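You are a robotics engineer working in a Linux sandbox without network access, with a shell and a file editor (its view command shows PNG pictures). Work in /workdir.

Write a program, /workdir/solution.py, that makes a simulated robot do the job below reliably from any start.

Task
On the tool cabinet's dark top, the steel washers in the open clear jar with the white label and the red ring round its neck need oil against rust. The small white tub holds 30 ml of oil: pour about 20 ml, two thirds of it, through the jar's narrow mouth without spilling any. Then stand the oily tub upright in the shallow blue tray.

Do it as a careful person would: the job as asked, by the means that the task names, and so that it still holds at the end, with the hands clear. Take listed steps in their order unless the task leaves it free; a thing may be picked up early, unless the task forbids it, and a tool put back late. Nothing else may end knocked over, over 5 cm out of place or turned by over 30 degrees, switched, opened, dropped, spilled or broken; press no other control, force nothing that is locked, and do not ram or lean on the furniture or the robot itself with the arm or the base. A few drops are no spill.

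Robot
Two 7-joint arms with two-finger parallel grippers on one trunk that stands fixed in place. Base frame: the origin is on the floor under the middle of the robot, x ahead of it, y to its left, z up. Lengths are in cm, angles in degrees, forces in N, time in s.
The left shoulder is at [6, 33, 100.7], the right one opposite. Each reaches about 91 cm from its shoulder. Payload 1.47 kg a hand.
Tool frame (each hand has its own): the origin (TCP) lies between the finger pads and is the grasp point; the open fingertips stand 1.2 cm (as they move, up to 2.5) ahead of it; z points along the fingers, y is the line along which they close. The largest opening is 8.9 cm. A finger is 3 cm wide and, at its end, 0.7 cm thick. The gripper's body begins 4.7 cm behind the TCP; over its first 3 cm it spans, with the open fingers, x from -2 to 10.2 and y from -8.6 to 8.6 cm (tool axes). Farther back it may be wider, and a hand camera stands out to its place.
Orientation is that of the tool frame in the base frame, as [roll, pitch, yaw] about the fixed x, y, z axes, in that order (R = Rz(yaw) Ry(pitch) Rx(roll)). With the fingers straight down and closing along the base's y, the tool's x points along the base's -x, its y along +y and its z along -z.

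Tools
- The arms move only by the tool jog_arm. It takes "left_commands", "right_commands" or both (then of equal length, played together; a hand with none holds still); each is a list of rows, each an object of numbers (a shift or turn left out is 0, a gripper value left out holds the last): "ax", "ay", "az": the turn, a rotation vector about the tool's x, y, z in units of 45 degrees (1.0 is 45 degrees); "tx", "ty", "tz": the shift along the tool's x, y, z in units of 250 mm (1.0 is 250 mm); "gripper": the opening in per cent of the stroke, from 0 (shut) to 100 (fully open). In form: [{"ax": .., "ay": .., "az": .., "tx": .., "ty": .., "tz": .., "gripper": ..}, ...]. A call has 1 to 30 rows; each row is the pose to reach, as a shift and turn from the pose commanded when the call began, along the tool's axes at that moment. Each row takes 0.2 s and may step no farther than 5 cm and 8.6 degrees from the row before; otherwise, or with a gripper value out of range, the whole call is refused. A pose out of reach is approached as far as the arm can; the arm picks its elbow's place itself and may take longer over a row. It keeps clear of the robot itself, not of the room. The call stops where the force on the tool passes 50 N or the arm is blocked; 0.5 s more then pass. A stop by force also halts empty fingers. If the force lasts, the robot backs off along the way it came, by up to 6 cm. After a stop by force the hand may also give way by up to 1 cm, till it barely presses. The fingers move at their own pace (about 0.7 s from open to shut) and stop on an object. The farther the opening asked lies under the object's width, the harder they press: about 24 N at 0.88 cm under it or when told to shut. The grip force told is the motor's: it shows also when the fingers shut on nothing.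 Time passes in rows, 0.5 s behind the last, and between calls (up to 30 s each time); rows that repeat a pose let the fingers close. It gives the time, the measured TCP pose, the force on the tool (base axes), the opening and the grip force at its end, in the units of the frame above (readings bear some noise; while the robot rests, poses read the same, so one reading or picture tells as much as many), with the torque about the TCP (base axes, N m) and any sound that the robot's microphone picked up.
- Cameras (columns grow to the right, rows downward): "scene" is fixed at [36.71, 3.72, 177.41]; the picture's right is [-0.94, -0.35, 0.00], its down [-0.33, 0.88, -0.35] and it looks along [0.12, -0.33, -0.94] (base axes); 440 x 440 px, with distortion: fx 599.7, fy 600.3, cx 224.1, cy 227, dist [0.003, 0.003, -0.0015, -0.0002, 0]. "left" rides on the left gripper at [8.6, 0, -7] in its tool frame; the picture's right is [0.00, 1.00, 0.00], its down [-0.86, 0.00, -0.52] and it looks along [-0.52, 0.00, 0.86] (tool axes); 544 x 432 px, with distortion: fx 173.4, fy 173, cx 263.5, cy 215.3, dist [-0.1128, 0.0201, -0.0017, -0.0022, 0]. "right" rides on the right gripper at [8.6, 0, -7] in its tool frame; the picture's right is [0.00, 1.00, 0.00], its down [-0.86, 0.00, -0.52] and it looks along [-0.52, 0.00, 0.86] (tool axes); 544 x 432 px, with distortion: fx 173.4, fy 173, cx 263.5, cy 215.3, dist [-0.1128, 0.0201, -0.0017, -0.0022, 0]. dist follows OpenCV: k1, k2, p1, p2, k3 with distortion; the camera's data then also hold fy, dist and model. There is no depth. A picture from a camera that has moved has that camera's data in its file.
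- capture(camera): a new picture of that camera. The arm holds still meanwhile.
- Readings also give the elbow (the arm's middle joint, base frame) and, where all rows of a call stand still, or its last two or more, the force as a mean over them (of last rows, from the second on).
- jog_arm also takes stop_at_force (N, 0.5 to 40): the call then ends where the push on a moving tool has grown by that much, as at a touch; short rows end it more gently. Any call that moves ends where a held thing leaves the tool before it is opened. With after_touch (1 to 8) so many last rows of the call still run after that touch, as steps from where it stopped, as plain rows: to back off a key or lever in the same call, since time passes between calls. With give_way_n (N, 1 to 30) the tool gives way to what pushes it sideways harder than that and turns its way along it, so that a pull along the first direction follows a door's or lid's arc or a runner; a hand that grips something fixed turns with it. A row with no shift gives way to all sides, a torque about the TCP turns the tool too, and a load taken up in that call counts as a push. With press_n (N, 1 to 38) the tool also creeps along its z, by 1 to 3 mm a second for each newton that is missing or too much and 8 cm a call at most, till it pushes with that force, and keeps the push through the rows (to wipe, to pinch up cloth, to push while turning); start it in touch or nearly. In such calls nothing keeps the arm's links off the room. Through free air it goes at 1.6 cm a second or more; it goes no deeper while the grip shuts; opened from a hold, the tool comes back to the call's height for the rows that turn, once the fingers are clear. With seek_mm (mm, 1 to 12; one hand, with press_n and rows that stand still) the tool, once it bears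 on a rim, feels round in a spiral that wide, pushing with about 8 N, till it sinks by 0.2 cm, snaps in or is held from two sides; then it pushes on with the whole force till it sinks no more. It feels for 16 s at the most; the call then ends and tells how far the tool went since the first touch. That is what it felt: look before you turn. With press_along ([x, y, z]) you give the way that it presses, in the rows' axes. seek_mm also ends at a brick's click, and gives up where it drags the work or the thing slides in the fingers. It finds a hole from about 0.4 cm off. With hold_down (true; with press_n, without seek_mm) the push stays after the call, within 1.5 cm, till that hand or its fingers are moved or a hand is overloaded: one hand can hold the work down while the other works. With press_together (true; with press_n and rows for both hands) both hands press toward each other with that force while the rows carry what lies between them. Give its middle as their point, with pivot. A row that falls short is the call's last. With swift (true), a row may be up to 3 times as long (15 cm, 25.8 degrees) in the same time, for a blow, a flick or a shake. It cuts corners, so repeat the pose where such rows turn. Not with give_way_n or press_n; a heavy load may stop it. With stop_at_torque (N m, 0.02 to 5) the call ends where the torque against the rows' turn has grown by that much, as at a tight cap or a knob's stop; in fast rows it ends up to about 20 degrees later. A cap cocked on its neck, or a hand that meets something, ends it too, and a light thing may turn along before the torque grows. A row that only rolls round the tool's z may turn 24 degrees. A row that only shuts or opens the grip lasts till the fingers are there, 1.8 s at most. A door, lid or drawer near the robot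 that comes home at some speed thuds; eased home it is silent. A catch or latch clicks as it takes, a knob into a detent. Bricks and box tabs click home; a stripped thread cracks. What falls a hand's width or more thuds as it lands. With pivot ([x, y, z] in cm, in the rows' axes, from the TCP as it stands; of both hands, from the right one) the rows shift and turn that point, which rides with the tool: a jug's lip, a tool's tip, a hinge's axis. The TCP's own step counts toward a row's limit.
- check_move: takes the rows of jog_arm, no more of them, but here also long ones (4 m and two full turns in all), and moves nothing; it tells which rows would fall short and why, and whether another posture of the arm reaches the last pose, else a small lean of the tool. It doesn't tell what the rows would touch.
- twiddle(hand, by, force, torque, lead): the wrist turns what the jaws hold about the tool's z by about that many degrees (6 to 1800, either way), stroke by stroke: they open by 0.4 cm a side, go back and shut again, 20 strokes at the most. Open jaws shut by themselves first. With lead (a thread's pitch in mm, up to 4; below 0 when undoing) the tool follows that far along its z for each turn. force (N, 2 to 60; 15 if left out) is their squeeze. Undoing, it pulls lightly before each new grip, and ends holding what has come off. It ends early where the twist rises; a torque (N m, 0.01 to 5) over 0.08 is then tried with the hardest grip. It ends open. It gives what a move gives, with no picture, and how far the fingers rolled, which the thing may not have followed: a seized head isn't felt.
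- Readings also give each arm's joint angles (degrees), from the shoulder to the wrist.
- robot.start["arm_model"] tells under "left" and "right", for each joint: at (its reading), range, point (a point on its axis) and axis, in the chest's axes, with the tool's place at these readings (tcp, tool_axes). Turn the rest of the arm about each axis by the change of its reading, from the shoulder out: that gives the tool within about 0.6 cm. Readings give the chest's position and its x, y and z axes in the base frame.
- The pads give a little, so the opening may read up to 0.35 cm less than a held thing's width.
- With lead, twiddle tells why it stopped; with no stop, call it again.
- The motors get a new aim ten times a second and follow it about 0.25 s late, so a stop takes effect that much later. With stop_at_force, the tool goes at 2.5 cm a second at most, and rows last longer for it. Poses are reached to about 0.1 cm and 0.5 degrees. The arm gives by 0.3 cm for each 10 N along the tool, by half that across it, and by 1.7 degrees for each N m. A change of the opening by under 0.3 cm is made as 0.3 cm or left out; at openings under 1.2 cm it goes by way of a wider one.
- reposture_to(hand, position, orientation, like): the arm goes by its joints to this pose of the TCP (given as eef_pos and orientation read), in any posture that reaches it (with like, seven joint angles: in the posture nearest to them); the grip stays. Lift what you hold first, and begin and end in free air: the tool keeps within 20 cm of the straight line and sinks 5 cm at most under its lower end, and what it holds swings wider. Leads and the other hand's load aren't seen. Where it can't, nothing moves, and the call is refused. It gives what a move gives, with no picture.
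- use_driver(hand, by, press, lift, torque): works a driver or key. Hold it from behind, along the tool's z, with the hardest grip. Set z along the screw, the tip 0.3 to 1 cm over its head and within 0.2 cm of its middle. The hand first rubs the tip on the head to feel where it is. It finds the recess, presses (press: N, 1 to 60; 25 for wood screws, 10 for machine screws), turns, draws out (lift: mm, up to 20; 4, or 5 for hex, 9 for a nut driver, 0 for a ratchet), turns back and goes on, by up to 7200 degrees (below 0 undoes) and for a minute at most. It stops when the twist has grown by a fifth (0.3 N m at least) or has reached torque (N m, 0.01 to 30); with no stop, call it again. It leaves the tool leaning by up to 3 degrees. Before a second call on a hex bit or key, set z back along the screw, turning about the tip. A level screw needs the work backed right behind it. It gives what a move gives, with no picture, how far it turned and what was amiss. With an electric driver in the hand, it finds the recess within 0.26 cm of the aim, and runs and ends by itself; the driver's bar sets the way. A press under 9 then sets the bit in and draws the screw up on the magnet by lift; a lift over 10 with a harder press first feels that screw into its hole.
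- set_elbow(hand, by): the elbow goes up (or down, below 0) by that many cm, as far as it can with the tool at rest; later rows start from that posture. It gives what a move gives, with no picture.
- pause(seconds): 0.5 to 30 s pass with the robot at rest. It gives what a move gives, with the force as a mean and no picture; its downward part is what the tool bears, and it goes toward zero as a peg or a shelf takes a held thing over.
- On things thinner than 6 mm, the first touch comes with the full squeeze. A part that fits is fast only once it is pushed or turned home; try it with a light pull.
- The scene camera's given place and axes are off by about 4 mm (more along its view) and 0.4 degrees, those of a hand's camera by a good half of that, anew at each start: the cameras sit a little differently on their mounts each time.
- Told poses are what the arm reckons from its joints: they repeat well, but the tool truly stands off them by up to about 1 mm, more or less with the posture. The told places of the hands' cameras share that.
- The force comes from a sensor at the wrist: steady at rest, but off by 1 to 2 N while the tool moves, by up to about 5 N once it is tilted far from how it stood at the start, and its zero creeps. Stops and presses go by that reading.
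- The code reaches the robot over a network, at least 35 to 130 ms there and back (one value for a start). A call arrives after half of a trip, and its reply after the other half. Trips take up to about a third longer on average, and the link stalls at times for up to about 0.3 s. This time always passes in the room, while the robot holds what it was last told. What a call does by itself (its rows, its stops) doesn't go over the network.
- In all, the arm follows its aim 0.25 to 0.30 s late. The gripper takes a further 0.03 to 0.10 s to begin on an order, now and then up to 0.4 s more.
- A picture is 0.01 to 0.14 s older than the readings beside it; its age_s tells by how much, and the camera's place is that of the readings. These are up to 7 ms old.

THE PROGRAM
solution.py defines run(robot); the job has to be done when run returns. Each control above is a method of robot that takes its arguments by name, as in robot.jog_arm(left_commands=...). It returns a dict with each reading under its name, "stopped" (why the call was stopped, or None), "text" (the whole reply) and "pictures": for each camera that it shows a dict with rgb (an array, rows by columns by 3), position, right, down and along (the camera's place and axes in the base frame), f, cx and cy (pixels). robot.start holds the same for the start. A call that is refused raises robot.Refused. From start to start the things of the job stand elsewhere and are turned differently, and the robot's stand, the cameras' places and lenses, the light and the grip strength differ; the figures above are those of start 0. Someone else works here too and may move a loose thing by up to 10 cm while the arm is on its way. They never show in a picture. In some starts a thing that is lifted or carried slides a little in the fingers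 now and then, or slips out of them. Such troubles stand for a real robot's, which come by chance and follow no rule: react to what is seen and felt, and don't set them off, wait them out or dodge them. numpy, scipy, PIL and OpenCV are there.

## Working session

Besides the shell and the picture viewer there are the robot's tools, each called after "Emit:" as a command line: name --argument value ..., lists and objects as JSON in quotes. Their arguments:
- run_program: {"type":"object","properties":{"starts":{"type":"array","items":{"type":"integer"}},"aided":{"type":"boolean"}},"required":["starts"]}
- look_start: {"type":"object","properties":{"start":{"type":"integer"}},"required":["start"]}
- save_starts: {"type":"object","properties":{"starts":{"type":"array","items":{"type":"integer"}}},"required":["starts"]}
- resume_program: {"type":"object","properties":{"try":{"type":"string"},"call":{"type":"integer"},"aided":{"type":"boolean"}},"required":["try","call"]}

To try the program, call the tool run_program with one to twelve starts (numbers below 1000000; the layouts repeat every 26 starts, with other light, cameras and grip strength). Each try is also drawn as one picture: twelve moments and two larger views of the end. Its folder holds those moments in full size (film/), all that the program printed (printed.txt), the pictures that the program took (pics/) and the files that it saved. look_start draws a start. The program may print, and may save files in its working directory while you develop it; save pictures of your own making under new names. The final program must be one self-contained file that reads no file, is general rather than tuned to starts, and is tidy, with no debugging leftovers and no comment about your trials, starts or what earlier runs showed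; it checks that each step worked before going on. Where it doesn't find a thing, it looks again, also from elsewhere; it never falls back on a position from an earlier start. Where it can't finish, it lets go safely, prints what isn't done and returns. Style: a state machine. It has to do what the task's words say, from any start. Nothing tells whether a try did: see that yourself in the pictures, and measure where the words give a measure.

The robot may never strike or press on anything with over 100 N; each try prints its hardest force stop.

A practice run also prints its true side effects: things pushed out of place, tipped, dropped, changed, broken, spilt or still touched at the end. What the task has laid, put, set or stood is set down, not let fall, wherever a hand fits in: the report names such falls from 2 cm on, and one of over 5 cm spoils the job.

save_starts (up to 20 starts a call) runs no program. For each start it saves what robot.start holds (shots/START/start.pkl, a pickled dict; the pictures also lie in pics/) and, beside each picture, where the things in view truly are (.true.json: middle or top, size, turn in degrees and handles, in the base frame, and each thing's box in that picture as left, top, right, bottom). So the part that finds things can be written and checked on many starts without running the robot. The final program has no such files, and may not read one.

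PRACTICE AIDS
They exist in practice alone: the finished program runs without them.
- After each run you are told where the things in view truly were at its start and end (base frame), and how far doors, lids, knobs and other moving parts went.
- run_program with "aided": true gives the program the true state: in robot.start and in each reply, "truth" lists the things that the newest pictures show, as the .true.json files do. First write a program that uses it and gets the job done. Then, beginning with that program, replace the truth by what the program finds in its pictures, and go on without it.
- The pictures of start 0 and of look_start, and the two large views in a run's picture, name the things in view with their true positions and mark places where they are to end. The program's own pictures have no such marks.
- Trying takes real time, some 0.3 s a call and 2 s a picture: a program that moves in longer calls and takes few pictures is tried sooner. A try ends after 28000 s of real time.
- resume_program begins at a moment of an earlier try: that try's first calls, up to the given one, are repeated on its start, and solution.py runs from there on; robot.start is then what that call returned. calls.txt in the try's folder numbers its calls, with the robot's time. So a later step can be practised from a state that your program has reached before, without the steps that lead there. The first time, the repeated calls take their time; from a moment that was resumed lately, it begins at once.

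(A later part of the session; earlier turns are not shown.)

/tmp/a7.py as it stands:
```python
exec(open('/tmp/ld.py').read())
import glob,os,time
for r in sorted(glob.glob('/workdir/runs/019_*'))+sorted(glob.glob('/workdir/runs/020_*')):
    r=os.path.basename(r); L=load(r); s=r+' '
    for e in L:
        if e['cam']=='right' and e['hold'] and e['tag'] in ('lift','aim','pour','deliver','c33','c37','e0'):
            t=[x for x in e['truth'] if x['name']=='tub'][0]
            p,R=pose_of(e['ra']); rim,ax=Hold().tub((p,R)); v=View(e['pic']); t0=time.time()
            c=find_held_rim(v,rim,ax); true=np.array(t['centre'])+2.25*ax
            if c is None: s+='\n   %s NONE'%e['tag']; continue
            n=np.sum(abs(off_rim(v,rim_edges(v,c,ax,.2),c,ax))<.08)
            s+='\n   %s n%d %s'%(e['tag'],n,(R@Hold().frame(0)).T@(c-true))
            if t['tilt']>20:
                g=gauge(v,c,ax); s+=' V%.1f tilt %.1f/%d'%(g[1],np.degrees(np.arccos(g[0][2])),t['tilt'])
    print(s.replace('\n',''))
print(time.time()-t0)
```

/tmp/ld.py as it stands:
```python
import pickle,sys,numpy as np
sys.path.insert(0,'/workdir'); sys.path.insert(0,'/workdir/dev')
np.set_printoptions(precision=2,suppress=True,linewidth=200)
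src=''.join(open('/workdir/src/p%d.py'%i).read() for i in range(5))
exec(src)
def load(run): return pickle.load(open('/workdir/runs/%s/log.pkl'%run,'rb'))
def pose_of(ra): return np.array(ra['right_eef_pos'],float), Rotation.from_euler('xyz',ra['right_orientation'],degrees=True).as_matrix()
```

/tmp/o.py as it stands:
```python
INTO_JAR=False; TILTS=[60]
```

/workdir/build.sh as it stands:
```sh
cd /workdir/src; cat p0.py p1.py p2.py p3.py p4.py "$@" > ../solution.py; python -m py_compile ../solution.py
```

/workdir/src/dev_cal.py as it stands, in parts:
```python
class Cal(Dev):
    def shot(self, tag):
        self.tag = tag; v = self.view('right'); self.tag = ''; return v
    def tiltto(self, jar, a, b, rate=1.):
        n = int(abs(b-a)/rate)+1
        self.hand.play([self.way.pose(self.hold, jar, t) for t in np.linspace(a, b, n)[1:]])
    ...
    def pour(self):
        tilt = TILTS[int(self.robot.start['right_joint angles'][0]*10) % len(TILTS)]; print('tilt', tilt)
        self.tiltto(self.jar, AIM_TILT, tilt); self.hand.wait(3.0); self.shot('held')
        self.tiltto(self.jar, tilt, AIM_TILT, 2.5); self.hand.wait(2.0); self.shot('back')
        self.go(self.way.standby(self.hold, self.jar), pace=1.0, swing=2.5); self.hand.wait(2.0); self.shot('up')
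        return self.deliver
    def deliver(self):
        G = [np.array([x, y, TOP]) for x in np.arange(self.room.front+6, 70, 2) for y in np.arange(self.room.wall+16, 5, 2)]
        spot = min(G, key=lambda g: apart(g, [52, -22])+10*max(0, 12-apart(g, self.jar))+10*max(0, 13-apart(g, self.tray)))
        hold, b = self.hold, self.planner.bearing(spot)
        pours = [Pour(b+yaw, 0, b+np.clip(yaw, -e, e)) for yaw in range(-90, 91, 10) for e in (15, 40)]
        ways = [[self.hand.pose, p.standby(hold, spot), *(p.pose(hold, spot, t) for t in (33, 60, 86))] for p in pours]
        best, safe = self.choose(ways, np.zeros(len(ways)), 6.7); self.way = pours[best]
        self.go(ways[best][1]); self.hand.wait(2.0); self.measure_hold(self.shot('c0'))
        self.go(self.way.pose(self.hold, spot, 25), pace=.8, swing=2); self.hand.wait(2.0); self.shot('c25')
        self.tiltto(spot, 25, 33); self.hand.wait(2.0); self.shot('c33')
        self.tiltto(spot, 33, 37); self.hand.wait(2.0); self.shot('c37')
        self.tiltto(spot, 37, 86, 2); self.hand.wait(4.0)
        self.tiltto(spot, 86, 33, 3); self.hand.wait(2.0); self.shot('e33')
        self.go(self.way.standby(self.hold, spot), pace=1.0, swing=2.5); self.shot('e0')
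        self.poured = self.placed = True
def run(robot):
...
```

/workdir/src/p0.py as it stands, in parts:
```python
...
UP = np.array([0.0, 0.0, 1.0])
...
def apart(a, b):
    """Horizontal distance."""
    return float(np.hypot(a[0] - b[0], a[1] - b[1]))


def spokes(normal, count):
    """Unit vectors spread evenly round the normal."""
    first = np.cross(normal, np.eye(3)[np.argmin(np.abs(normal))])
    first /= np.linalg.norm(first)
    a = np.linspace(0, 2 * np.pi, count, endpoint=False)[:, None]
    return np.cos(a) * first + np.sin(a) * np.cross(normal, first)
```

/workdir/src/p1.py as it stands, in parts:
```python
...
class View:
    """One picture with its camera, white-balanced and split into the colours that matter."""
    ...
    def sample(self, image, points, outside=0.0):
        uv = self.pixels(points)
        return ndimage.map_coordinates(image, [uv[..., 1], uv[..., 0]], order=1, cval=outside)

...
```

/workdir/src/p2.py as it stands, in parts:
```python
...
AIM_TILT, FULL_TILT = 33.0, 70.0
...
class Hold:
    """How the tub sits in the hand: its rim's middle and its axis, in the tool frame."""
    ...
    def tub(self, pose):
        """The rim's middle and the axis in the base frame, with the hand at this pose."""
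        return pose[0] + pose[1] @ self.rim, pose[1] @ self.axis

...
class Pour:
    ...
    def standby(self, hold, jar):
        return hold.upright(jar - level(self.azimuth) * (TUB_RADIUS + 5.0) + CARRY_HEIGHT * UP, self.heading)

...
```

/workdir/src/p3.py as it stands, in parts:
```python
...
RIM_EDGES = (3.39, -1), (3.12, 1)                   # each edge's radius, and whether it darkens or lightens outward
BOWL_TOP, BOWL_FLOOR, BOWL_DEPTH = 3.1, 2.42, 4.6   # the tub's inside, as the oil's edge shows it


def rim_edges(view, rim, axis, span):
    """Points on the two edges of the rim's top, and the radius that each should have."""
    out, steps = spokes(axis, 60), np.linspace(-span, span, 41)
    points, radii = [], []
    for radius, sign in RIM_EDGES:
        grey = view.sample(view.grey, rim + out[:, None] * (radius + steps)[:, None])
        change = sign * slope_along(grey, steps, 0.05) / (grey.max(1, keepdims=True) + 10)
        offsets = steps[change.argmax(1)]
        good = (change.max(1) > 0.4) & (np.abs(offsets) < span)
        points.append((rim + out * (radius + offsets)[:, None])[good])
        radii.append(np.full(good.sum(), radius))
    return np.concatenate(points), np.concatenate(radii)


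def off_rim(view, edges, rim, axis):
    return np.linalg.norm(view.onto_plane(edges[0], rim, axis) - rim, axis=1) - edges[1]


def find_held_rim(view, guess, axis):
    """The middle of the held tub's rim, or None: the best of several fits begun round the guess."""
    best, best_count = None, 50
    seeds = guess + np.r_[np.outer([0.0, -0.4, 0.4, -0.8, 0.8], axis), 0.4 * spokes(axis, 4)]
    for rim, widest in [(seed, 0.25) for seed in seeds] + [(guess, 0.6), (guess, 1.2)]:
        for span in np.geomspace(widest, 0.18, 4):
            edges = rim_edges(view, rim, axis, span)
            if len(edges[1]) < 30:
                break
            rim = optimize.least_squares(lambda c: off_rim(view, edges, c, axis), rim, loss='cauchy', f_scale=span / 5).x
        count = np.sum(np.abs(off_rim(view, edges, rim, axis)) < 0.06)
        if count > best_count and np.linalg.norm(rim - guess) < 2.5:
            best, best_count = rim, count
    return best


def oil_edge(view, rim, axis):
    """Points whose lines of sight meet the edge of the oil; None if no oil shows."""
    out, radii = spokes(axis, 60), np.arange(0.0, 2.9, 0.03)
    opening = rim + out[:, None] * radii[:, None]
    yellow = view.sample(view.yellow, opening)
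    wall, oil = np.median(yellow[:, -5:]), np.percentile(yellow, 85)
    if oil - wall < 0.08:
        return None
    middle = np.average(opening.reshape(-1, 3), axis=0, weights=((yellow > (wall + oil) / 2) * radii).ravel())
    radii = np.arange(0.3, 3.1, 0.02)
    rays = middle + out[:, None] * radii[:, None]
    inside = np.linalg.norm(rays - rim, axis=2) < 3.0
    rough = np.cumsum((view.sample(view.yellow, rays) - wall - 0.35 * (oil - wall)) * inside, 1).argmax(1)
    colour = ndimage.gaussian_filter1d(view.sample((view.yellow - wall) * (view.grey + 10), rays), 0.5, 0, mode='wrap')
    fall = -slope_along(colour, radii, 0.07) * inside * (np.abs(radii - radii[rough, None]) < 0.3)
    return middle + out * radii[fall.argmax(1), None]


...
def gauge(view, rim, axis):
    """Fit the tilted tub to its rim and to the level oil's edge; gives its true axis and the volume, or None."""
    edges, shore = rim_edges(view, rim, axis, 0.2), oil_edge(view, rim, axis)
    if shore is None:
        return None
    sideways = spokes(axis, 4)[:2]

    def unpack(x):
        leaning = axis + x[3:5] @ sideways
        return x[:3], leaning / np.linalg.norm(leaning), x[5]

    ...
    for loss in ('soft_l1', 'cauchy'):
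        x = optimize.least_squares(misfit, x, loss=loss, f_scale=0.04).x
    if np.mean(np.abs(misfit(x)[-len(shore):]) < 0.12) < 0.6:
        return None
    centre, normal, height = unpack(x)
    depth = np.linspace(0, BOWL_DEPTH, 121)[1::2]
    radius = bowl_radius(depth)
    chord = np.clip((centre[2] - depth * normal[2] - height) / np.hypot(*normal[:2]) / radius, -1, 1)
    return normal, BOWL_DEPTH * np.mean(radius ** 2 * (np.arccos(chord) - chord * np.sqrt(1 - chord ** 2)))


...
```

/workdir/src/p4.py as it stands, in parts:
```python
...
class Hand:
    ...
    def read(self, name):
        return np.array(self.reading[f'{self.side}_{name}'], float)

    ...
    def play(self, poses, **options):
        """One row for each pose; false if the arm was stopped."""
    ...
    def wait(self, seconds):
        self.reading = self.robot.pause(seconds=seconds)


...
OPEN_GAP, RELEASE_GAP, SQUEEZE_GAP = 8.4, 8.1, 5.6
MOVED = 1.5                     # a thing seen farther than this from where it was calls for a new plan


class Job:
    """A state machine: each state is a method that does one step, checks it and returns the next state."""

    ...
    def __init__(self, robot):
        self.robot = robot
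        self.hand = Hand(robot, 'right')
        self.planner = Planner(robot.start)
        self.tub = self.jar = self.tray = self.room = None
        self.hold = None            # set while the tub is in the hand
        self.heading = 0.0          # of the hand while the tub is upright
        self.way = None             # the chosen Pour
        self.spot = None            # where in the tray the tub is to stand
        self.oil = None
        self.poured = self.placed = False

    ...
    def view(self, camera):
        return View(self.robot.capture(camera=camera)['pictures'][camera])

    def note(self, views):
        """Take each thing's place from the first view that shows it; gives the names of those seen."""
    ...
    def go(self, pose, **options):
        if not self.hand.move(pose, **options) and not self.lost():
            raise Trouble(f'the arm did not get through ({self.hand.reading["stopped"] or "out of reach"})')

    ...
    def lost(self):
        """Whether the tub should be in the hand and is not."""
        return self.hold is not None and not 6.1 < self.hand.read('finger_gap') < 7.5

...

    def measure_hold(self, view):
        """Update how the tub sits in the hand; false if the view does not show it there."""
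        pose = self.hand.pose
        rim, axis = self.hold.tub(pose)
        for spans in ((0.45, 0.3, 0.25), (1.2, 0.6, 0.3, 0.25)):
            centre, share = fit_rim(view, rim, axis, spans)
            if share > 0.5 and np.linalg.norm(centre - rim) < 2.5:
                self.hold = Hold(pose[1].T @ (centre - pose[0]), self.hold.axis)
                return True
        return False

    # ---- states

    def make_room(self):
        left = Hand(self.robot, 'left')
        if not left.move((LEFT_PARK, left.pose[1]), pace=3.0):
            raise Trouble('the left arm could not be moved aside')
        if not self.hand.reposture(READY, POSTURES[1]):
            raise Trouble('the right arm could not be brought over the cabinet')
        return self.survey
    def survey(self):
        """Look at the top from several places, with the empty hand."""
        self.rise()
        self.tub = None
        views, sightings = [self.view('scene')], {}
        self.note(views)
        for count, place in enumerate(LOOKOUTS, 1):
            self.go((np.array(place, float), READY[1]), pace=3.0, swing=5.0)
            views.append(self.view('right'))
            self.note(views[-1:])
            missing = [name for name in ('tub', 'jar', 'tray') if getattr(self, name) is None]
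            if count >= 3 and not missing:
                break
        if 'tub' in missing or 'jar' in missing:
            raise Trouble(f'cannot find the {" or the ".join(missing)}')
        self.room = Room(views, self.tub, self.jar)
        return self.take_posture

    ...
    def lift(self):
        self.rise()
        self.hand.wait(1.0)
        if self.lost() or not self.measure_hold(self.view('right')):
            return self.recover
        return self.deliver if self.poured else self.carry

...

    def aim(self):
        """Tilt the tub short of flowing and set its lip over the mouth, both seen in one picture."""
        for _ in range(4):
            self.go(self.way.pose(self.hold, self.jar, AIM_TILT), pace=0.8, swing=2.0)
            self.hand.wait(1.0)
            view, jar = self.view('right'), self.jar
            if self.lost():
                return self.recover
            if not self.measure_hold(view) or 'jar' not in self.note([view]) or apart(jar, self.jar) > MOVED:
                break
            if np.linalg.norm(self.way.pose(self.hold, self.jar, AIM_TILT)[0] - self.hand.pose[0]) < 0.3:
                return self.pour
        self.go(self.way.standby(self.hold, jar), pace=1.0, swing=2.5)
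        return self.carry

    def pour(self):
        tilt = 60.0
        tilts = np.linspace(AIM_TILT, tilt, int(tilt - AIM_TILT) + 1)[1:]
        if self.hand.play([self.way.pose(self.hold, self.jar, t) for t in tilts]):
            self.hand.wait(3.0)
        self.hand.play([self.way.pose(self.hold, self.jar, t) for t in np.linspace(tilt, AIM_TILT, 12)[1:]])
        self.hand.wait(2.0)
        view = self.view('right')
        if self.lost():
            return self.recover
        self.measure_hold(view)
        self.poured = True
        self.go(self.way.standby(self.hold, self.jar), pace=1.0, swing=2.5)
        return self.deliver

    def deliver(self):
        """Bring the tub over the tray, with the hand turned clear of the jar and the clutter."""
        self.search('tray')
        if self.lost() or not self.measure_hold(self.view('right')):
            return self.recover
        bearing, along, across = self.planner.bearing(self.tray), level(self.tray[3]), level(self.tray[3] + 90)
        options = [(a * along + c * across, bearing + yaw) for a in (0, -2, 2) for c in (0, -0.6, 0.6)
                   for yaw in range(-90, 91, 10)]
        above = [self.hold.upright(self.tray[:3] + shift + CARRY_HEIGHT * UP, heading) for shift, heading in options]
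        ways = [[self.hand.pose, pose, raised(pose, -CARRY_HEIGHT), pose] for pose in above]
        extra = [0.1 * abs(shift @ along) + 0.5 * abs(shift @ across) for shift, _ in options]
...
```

View /tmp/m.png

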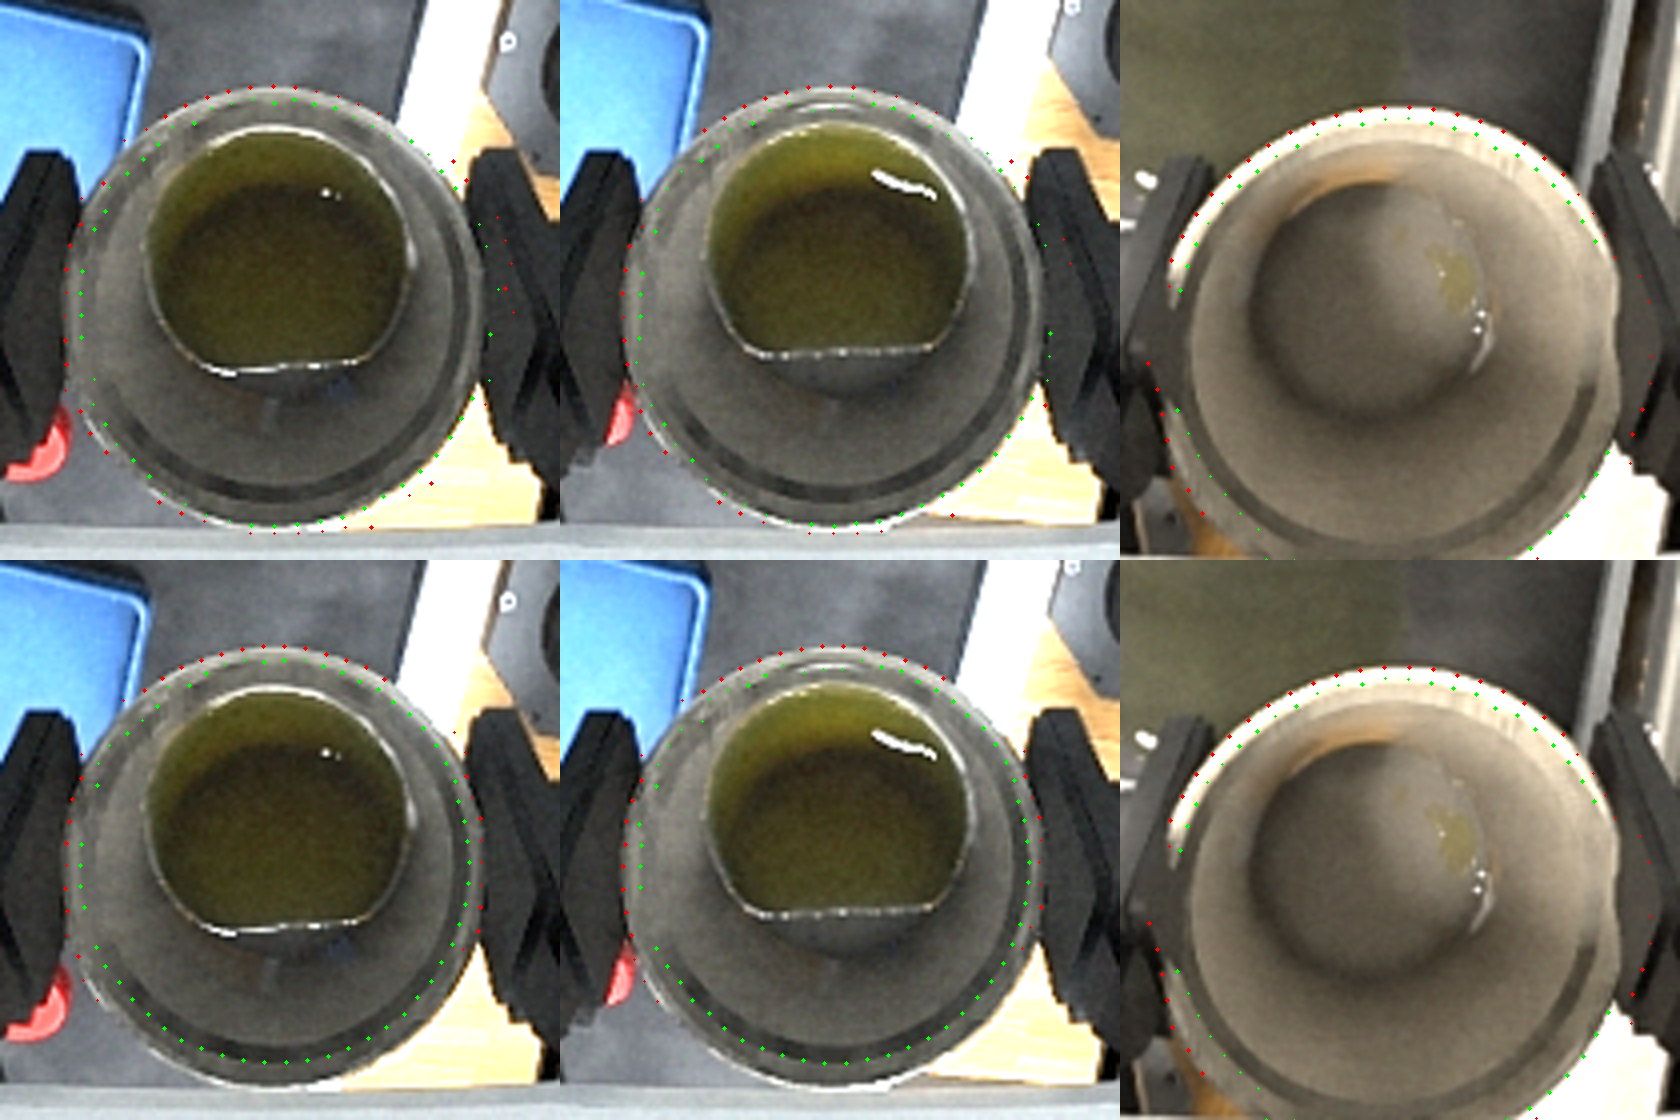

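```bash
cd /workdir/src; python - <<'E'
p3=open('p3.py').read()
a=p3.index('def find_held_rim'); b=p3.index('def oil_edge')
p3=p3[:a]+'''def likeliest_rim(view, guess, axis):
    """Of all places within about 1.5 cm of the guess, the one where the picture best shows the rim's edges."""
    step, reach, half = 0.05, 30, 115
    plane, offsets = spokes(axis, 4)[:2], np.arange(-half, half + 1)
    cells = np.stack(np.meshgrid(offsets, offsets, indexing='ij'), -1)
    grey = np.log(view.sample(view.grey, guess + step * cells @ plane) + 10)
    change = np.stack(np.gradient(ndimage.gaussian_filter(grey, 1.2), step), -1)
    change /= np.linalg.norm(change, axis=2, keepdims=True) + 0.5
    scales = np.arange(0.86, 1.17, 0.01)
    score = np.zeros((len(scales), 2 * reach + 1, 2 * reach + 1))
    for k, scale in enumerate(scales):
        for radius, sign in RIM_EDGES:
            for out in spokes(UP, 60)[:, :2]:
                i, j = np.round(half - reach + out * radius * scale / step).astype(int)
                score[k] += np.clip(sign * change[i:i + 2 * reach + 1, j:j + 2 * reach + 1] @ out, 0, None)
    k, *cell = np.unravel_index(score.argmax(), score.shape)
    return view.place + (guess + step * (np.array(cell) - reach) @ plane - view.place) / scales[k]


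def find_held_rim(view, guess, axis):
    """The middle of the held tub's rim, or None."""
    rim = likeliest_rim(view, guess, axis)
    for _ in range(2):
        edges = rim_edges(view, rim, axis)
        if len(edges[1]) < 40:
            return None
        rim = optimize.least_squares(lambda c: off_rim(view, edges, c, axis), rim, loss='cauchy', f_scale=0.04).x
    return rim if np.sum(np.abs(off_rim(view, edges, rim, axis)) < 0.08) > 45 else None


'''+p3[b:]
p3=p3.replace("def rim_edges(view, rim, axis, span):","def rim_edges(view, rim, axis, span=0.18):").replace("rim_edges(view, rim, axis, 0.2)","rim_edges(view, rim, axis)")
open('p3.py','w').write(p3)
E
python /tmp/a7.py
cat > /tmp/a9.py <<'E'
exec(open('/tmp/ld.py').read())
import glob,os
# false alarms: pictures without a tub in the hand
n=[]
for r in sorted(glob.glob('/workdir/runs/020_*')):
    for e in load(os.path.basename(r)):
        if e['cam']=='right' and e['tag'] in('survey','reach'):
            v=View(e['pic']); p,R=pose_of(e['ra']); rim,ax=Hold().tub((p,R)); c=likeliest_rim(v,rim,ax); E=rim_edges(v,c,ax)
            n.append((len(E[1]),int((abs(off_rim(v,E,c,ax))<.08).sum()),find_held_rim(v,rim,ax) is not None))
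print(max(n),max(x[1] for x in n),sum(x[2] for x in n),len(n))
E
python /tmp/a9.py
```

```text
019_start0    lift n87 [0.28 0.17 0.07]   aim n85 [0.24 0.03 0.05] V27.5 tilt 31.8/32   pour n85 [0.23 0.01 0.04] V11.2 tilt 36.0/31   deliver n82 [ 0.19  0.07 -0.04]
019_start12    lift n91 [-0.01 -0.13  0.13]   aim n88 [ 0.04 -0.05  0.11] V25.4 tilt 31.9/33   pour n79 [ 0.05 -0.09  0.08] V8.1 tilt 35.4/33   deliver n83 [ 0.03 -0.12  0.1 ]
019_start20    lift n96 [-0.21 -0.01 -0.3 ]   aim n82 [-0.16 -0.1  -0.38] V26.5 tilt 31.7/32   pour n64 [-0.36 -0.08 -0.01] V11.2 tilt 32.4/30   deliver n87 [-0.18 -0.05 -0.36]
019_start22    lift n94 [0.14 0.1  0.22]   aim n88 [0.24 0.08 0.31] V27.4 tilt 32.3/30   pour n89 [0.22 0.06 0.34] V10.3 tilt 33.9/30   deliver n92 [0.11 0.14 0.17]
019_start3    lift n90 [ 0.04 -0.13  0.07]   aim n82 [-0.23 -0.03  0.12] V26.4 tilt 31.5/32   pour n84 [-0.17  0.03  0.12] V9.6 tilt 33.4/31   deliver n84 [-0.01 -0.12  0.09]
019_start9    lift n85 [ 0.35  0.12 -0.19]   aim n83 [ 0.48  0.05 -0.05] V26.8 tilt 34.6/33   pour n84 [ 0.39  0.17 -0.01] V8.5 tilt 35.0/33   deliver n80 [ 0.34  0.07 -0.2 ]
020_start1    lift n94 [0.09 0.18 0.08]   c33 n83 [-0.05  0.35  0.08] V25.8 tilt 31.4/33   c37 n86 [-0.01  0.3   0.01] V25.5 tilt 39.3/37   e0 n97 [0.16 0.12 0.09]
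020_start10    lift n97 [-0.09  0.23  0.39]   c33 n87 [-0.02  0.09  0.35] V26.5 tilt 33.3/32   c37 n88 [-0.    0.02  0.31] V26.9 tilt 36.6/37   e0 n97 [-0.03  0.14  0.42]
020_start14    lift n94 [ 0.27 -0.07  0.03]   c33 n87 [ 0.28 -0.07  0.06] V26.3 tilt 32.0/33   c37 n80 [ 0.28  0.   -0.  ] V26.7 tilt 36.1/37   e0 n89 [ 0.22 -0.1  -0.02]
020_start19    lift n97 [0.22 0.24 0.08]   c33 n91 [0.03 0.16 0.02] V26.7 tilt 34.8/33   c37 n88 [0.05 0.23 0.  ] V25.8 tilt 36.5/37   e0 n98 [0.27 0.19 0.06]
020_start2    lift n87 [0.25 0.04 0.17]   c33 n76 [0.18 0.05 0.15] V26.5 tilt 34.8/33   c37 n77 [ 0.18 -0.01  0.23] V26.0 tilt 36.3/37   e0 n87 [ 0.16 -0.04  0.17]
020_start27    lift n89 [ 0.31  0.14 -0.26]   c33 n86 [ 0.2   0.21 -0.28] V27.2 tilt 33.0/33   c37 n75 [ 0.2   0.24 -0.3 ] V26.2 tilt 36.7/37   e0 n89 [ 0.22  0.07 -0.3 ]
020_start4    lift n86 [ 0.2   0.25 -0.3 ]   c33 n76 [ 0.17  0.21 -0.39] V25.9 tilt 33.8/33   c37 n74 [ 0.15  0.17 -0.45] V25.8 tilt 38.4/37   e0 n90 [ 0.22  0.3  -0.4 ]
020_start45    lift n90 [0.02 0.   0.43]   c33 n89 [0.06 0.03 0.54] V26.6 tilt 33.2/33   c37 n89 [0.07 0.04 0.52] V26.4 tilt 36.2/37   e0 n96 [ 0.03 -0.02  0.42]
020_start5    lift n96 [ 0.21  0.15 -0.07]   c33 n92 [ 0.12 -0.09 -0.1 ] V27.8 tilt 31.8/29   c37 n92 [ 0.11 -0.13 -0.13] V28.2 tilt 34.4/33   e0 n67 [ 0.16 -0.05 -0.18]
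020_start8    lift n98 [ 0.03 -0.04 -0.3 ]   c33 n90 [ 0.06 -0.19 -0.45] V25.9 tilt 33.5/33   c37 n81 [ 0.04 -0.21 -0.41] V25.7 tilt 37.1/37   e0 n100 [ 0.05 -0.1  -0.31]
0.373248815536499
(88, 46, True) 46 2 40
```

```bash
cd /workdir/src; python - <<'E'
p3=open('p3.py').read()
p3=p3.replace("< 0.08) > 45 else None","< 0.08) > 52 else None")
p3=p3.replace("""    return normal, BOWL_DEPTH * np.mean(radius ** 2 * (np.arccos(chord) - chord * np.sqrt(1 - chord ** 2)))""",
"""    areas = radius ** 2 * (np.arccos(chord) - chord * np.sqrt(1 - chord ** 2))
    return normal, GAUGE_GAIN * BOWL_DEPTH * areas.mean()""")
p3=p3.replace("""as the oil's edge shows it
""","""as the oil's edge shows it
GAUGE_GAIN = 1.13                                   # the thin margin of the oil shows no colour
""")
open('p3.py','w').write(p3)
p4=open('p4.py').read()
a=p4.index('    def measure_hold'); b=p4.index('    # ---- states')
p4=p4[:a]+'''    def measure_hold(self, view):
        """Update where the tub sits in the hand; false if it is not there."""
        pose = self.hand.pose
        rim = None if self.lost() else find_held_rim(view, *self.hold.tub(pose))
        if rim is not None:
            self.hold = Hold(pose[1].T @ (rim - pose[0]), self.hold.axis)
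        return rim is not None

    def measure_fill(self, view):
        """From the full, tilted tub: how much it holds and how far it has turned in the fingers."""
        pose = self.hand.pose
        reading = gauge(view, *self.hold.tub(pose))
        if reading:
            axis, self.fill = reading
            slip = pose[1].T @ axis - self.hold.axis
            axis = self.hold.axis + slip * (slip @ slip) / (slip @ slip + AXIS_NOISE ** 2)
            self.hold = Hold(self.hold.rim, axis / np.linalg.norm(axis))

'''+p4[b:]
p4=p4.replace("if self.lost() or not self.measure_hold(","if not self.measure_hold(")
a=p4.index('    def aim(self)'); b=p4.index('    def deliver')
p4=p4[:a]+'''    def aim(self):
        """Tilt the tub short of flowing and set its lip over the mouth, both seen in one picture."""
        for _ in range(4):
            self.go(self.way.pose(self.hold, self.jar, AIM_TILT), pace=0.8, swing=2.0)
            self.hand.wait(1.5)
            view, jar = self.view('right'), self.jar
            if self.lost():
                return self.recover
            if not self.measure_hold(view) or 'jar' not in self.note([view]) or apart(jar, self.jar) > MOVED:
                break
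            if self.tilt is None:
                self.measure_fill(view)
            if np.linalg.norm(self.way.pose(self.hold, self.jar, AIM_TILT)[0] - self.hand.pose[0]) < 0.3:
                return self.pour
        self.go(self.way.standby(self.hold, jar), pace=1.0, swing=2.5)
        return self.carry

    def tilt_tub(self, start, end, step):
        tilts = np.linspace(start, end, int(np.ceil(abs(end - start) / step)) + 1)[1:]
        return self.hand.play([self.way.pose(self.hold, self.jar, tilt) for tilt in tilts])

    def pour(self):
        """Tilt to where the tub holds back just what is to stay in it, tilt back, and gauge what is left."""
        keep = self.fill - (WANTED + SHARE * self.fill) / 2
        if self.tilt is None:
            self.tilt = min(FULL_TILT, DRY_TILT - keep / ML_PER_DEGREE)
        flowed = self.tilt_tub(AIM_TILT, self.tilt, 1.0)
        if flowed:
            self.hand.wait(3.0)
        if self.lost():
            return self.recover
        reached = np.degrees(np.arccos(self.hold.tub(self.hand.pose)[1][2]))
        self.tilt_tub(max(reached, AIM_TILT + 1), AIM_TILT, 2.5)
        self.hand.wait(2.0)
        view = self.view('right')
        if not self.measure_hold(view):
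            return self.recover
        reading = gauge(view, *self.hold.tub(self.hand.pose))
        if reading and reading[1] > keep + LEEWAY:
            if flowed:
                self.tilt = min(FULL_TILT, self.tilt + (reading[1] - keep - 0.5) / ML_PER_DEGREE)
            return self.aim
        if not (flowed or reading):
            return self.aim
        self.poured = True
        self.go(self.way.standby(self.hold, self.jar), pace=1.0, swing=2.5)
        return self.deliver

'''+p4[b:]
p4=p4.replace("        self.oil = None\n","        self.fill = WANTED / SHARE  # what the tub held at first\n        self.tilt = None            # how far the tub is tilted to pour\n")
p4=p4.replace("""calls for a new plan
""","""calls for a new plan
WANTED, SHARE, LEEWAY = 20.0, 2 / 3, 3.0
DRY_TILT, ML_PER_DEGREE = 68.0, 1.2     # tilted by t, the tub holds back (DRY_TILT - t) * ML_PER_DEGREE
AXIS_NOISE = 0.035              # of the gauged axis, in radians
""")
p4=p4.replace("views, sightings = [self.view('scene')], {}","views = [self.view('scene')]")
open('p4.py','w').write(p4)
c=open('dev_cal.py').read()
c=c.replace("self.tiltto(self.jar, tilt, AIM_TILT, 2.5); self.hand.wait(2.0); self.shot('back')","self.tiltto(self.jar, tilt, AIM_TILT, 2.5); self.hand.wait(2.0); v = self.shot('back'); self.measure_hold(v); g = gauge(v, *self.hold.tub(self.hand.pose)); print('fill %.1f' % self.fill, 'left', g and round(g[1], 1), 'axis', self.hold.axis)")
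c=c.replace("""        self.go(self.way.pose(self.hold, spot, 25), pace=.8, swing=2); self.hand.wait(2.0); self.shot('c25')
        self.tiltto(spot, 25, 33); self.hand.wait(2.0); self.shot('c33')
        self.tiltto(spot, 33, 37); self.hand.wait(2.0); self.shot('c37')
        self.tiltto(spot, 37, 86, 2); self.hand.wait(4.0)
        self.tiltto(spot, 86, 33, 3); self.hand.wait(2.0); self.shot('e33')
        self.go(self.way.standby(self.hold, spot), pace=1.0, swing=2.5); self.shot('e0')
""","""        self.go(self.way.pose(self.hold, spot, 33), pace=.8, swing=2); self.hand.wait(2.0); self.shot('c33')
        self.tiltto(spot, 33, 86, 2); self.hand.wait(4.0)
""")
open('dev_cal.py','w').write(c)
E
cd /workdir; echo "INTO_JAR=True; TILTS=[53,56,58,60,62,65]" > /tmp/o.py; sh build.sh dev_tail.py dev_cal.py /tmp/o.py
```

```text
(no output)
```

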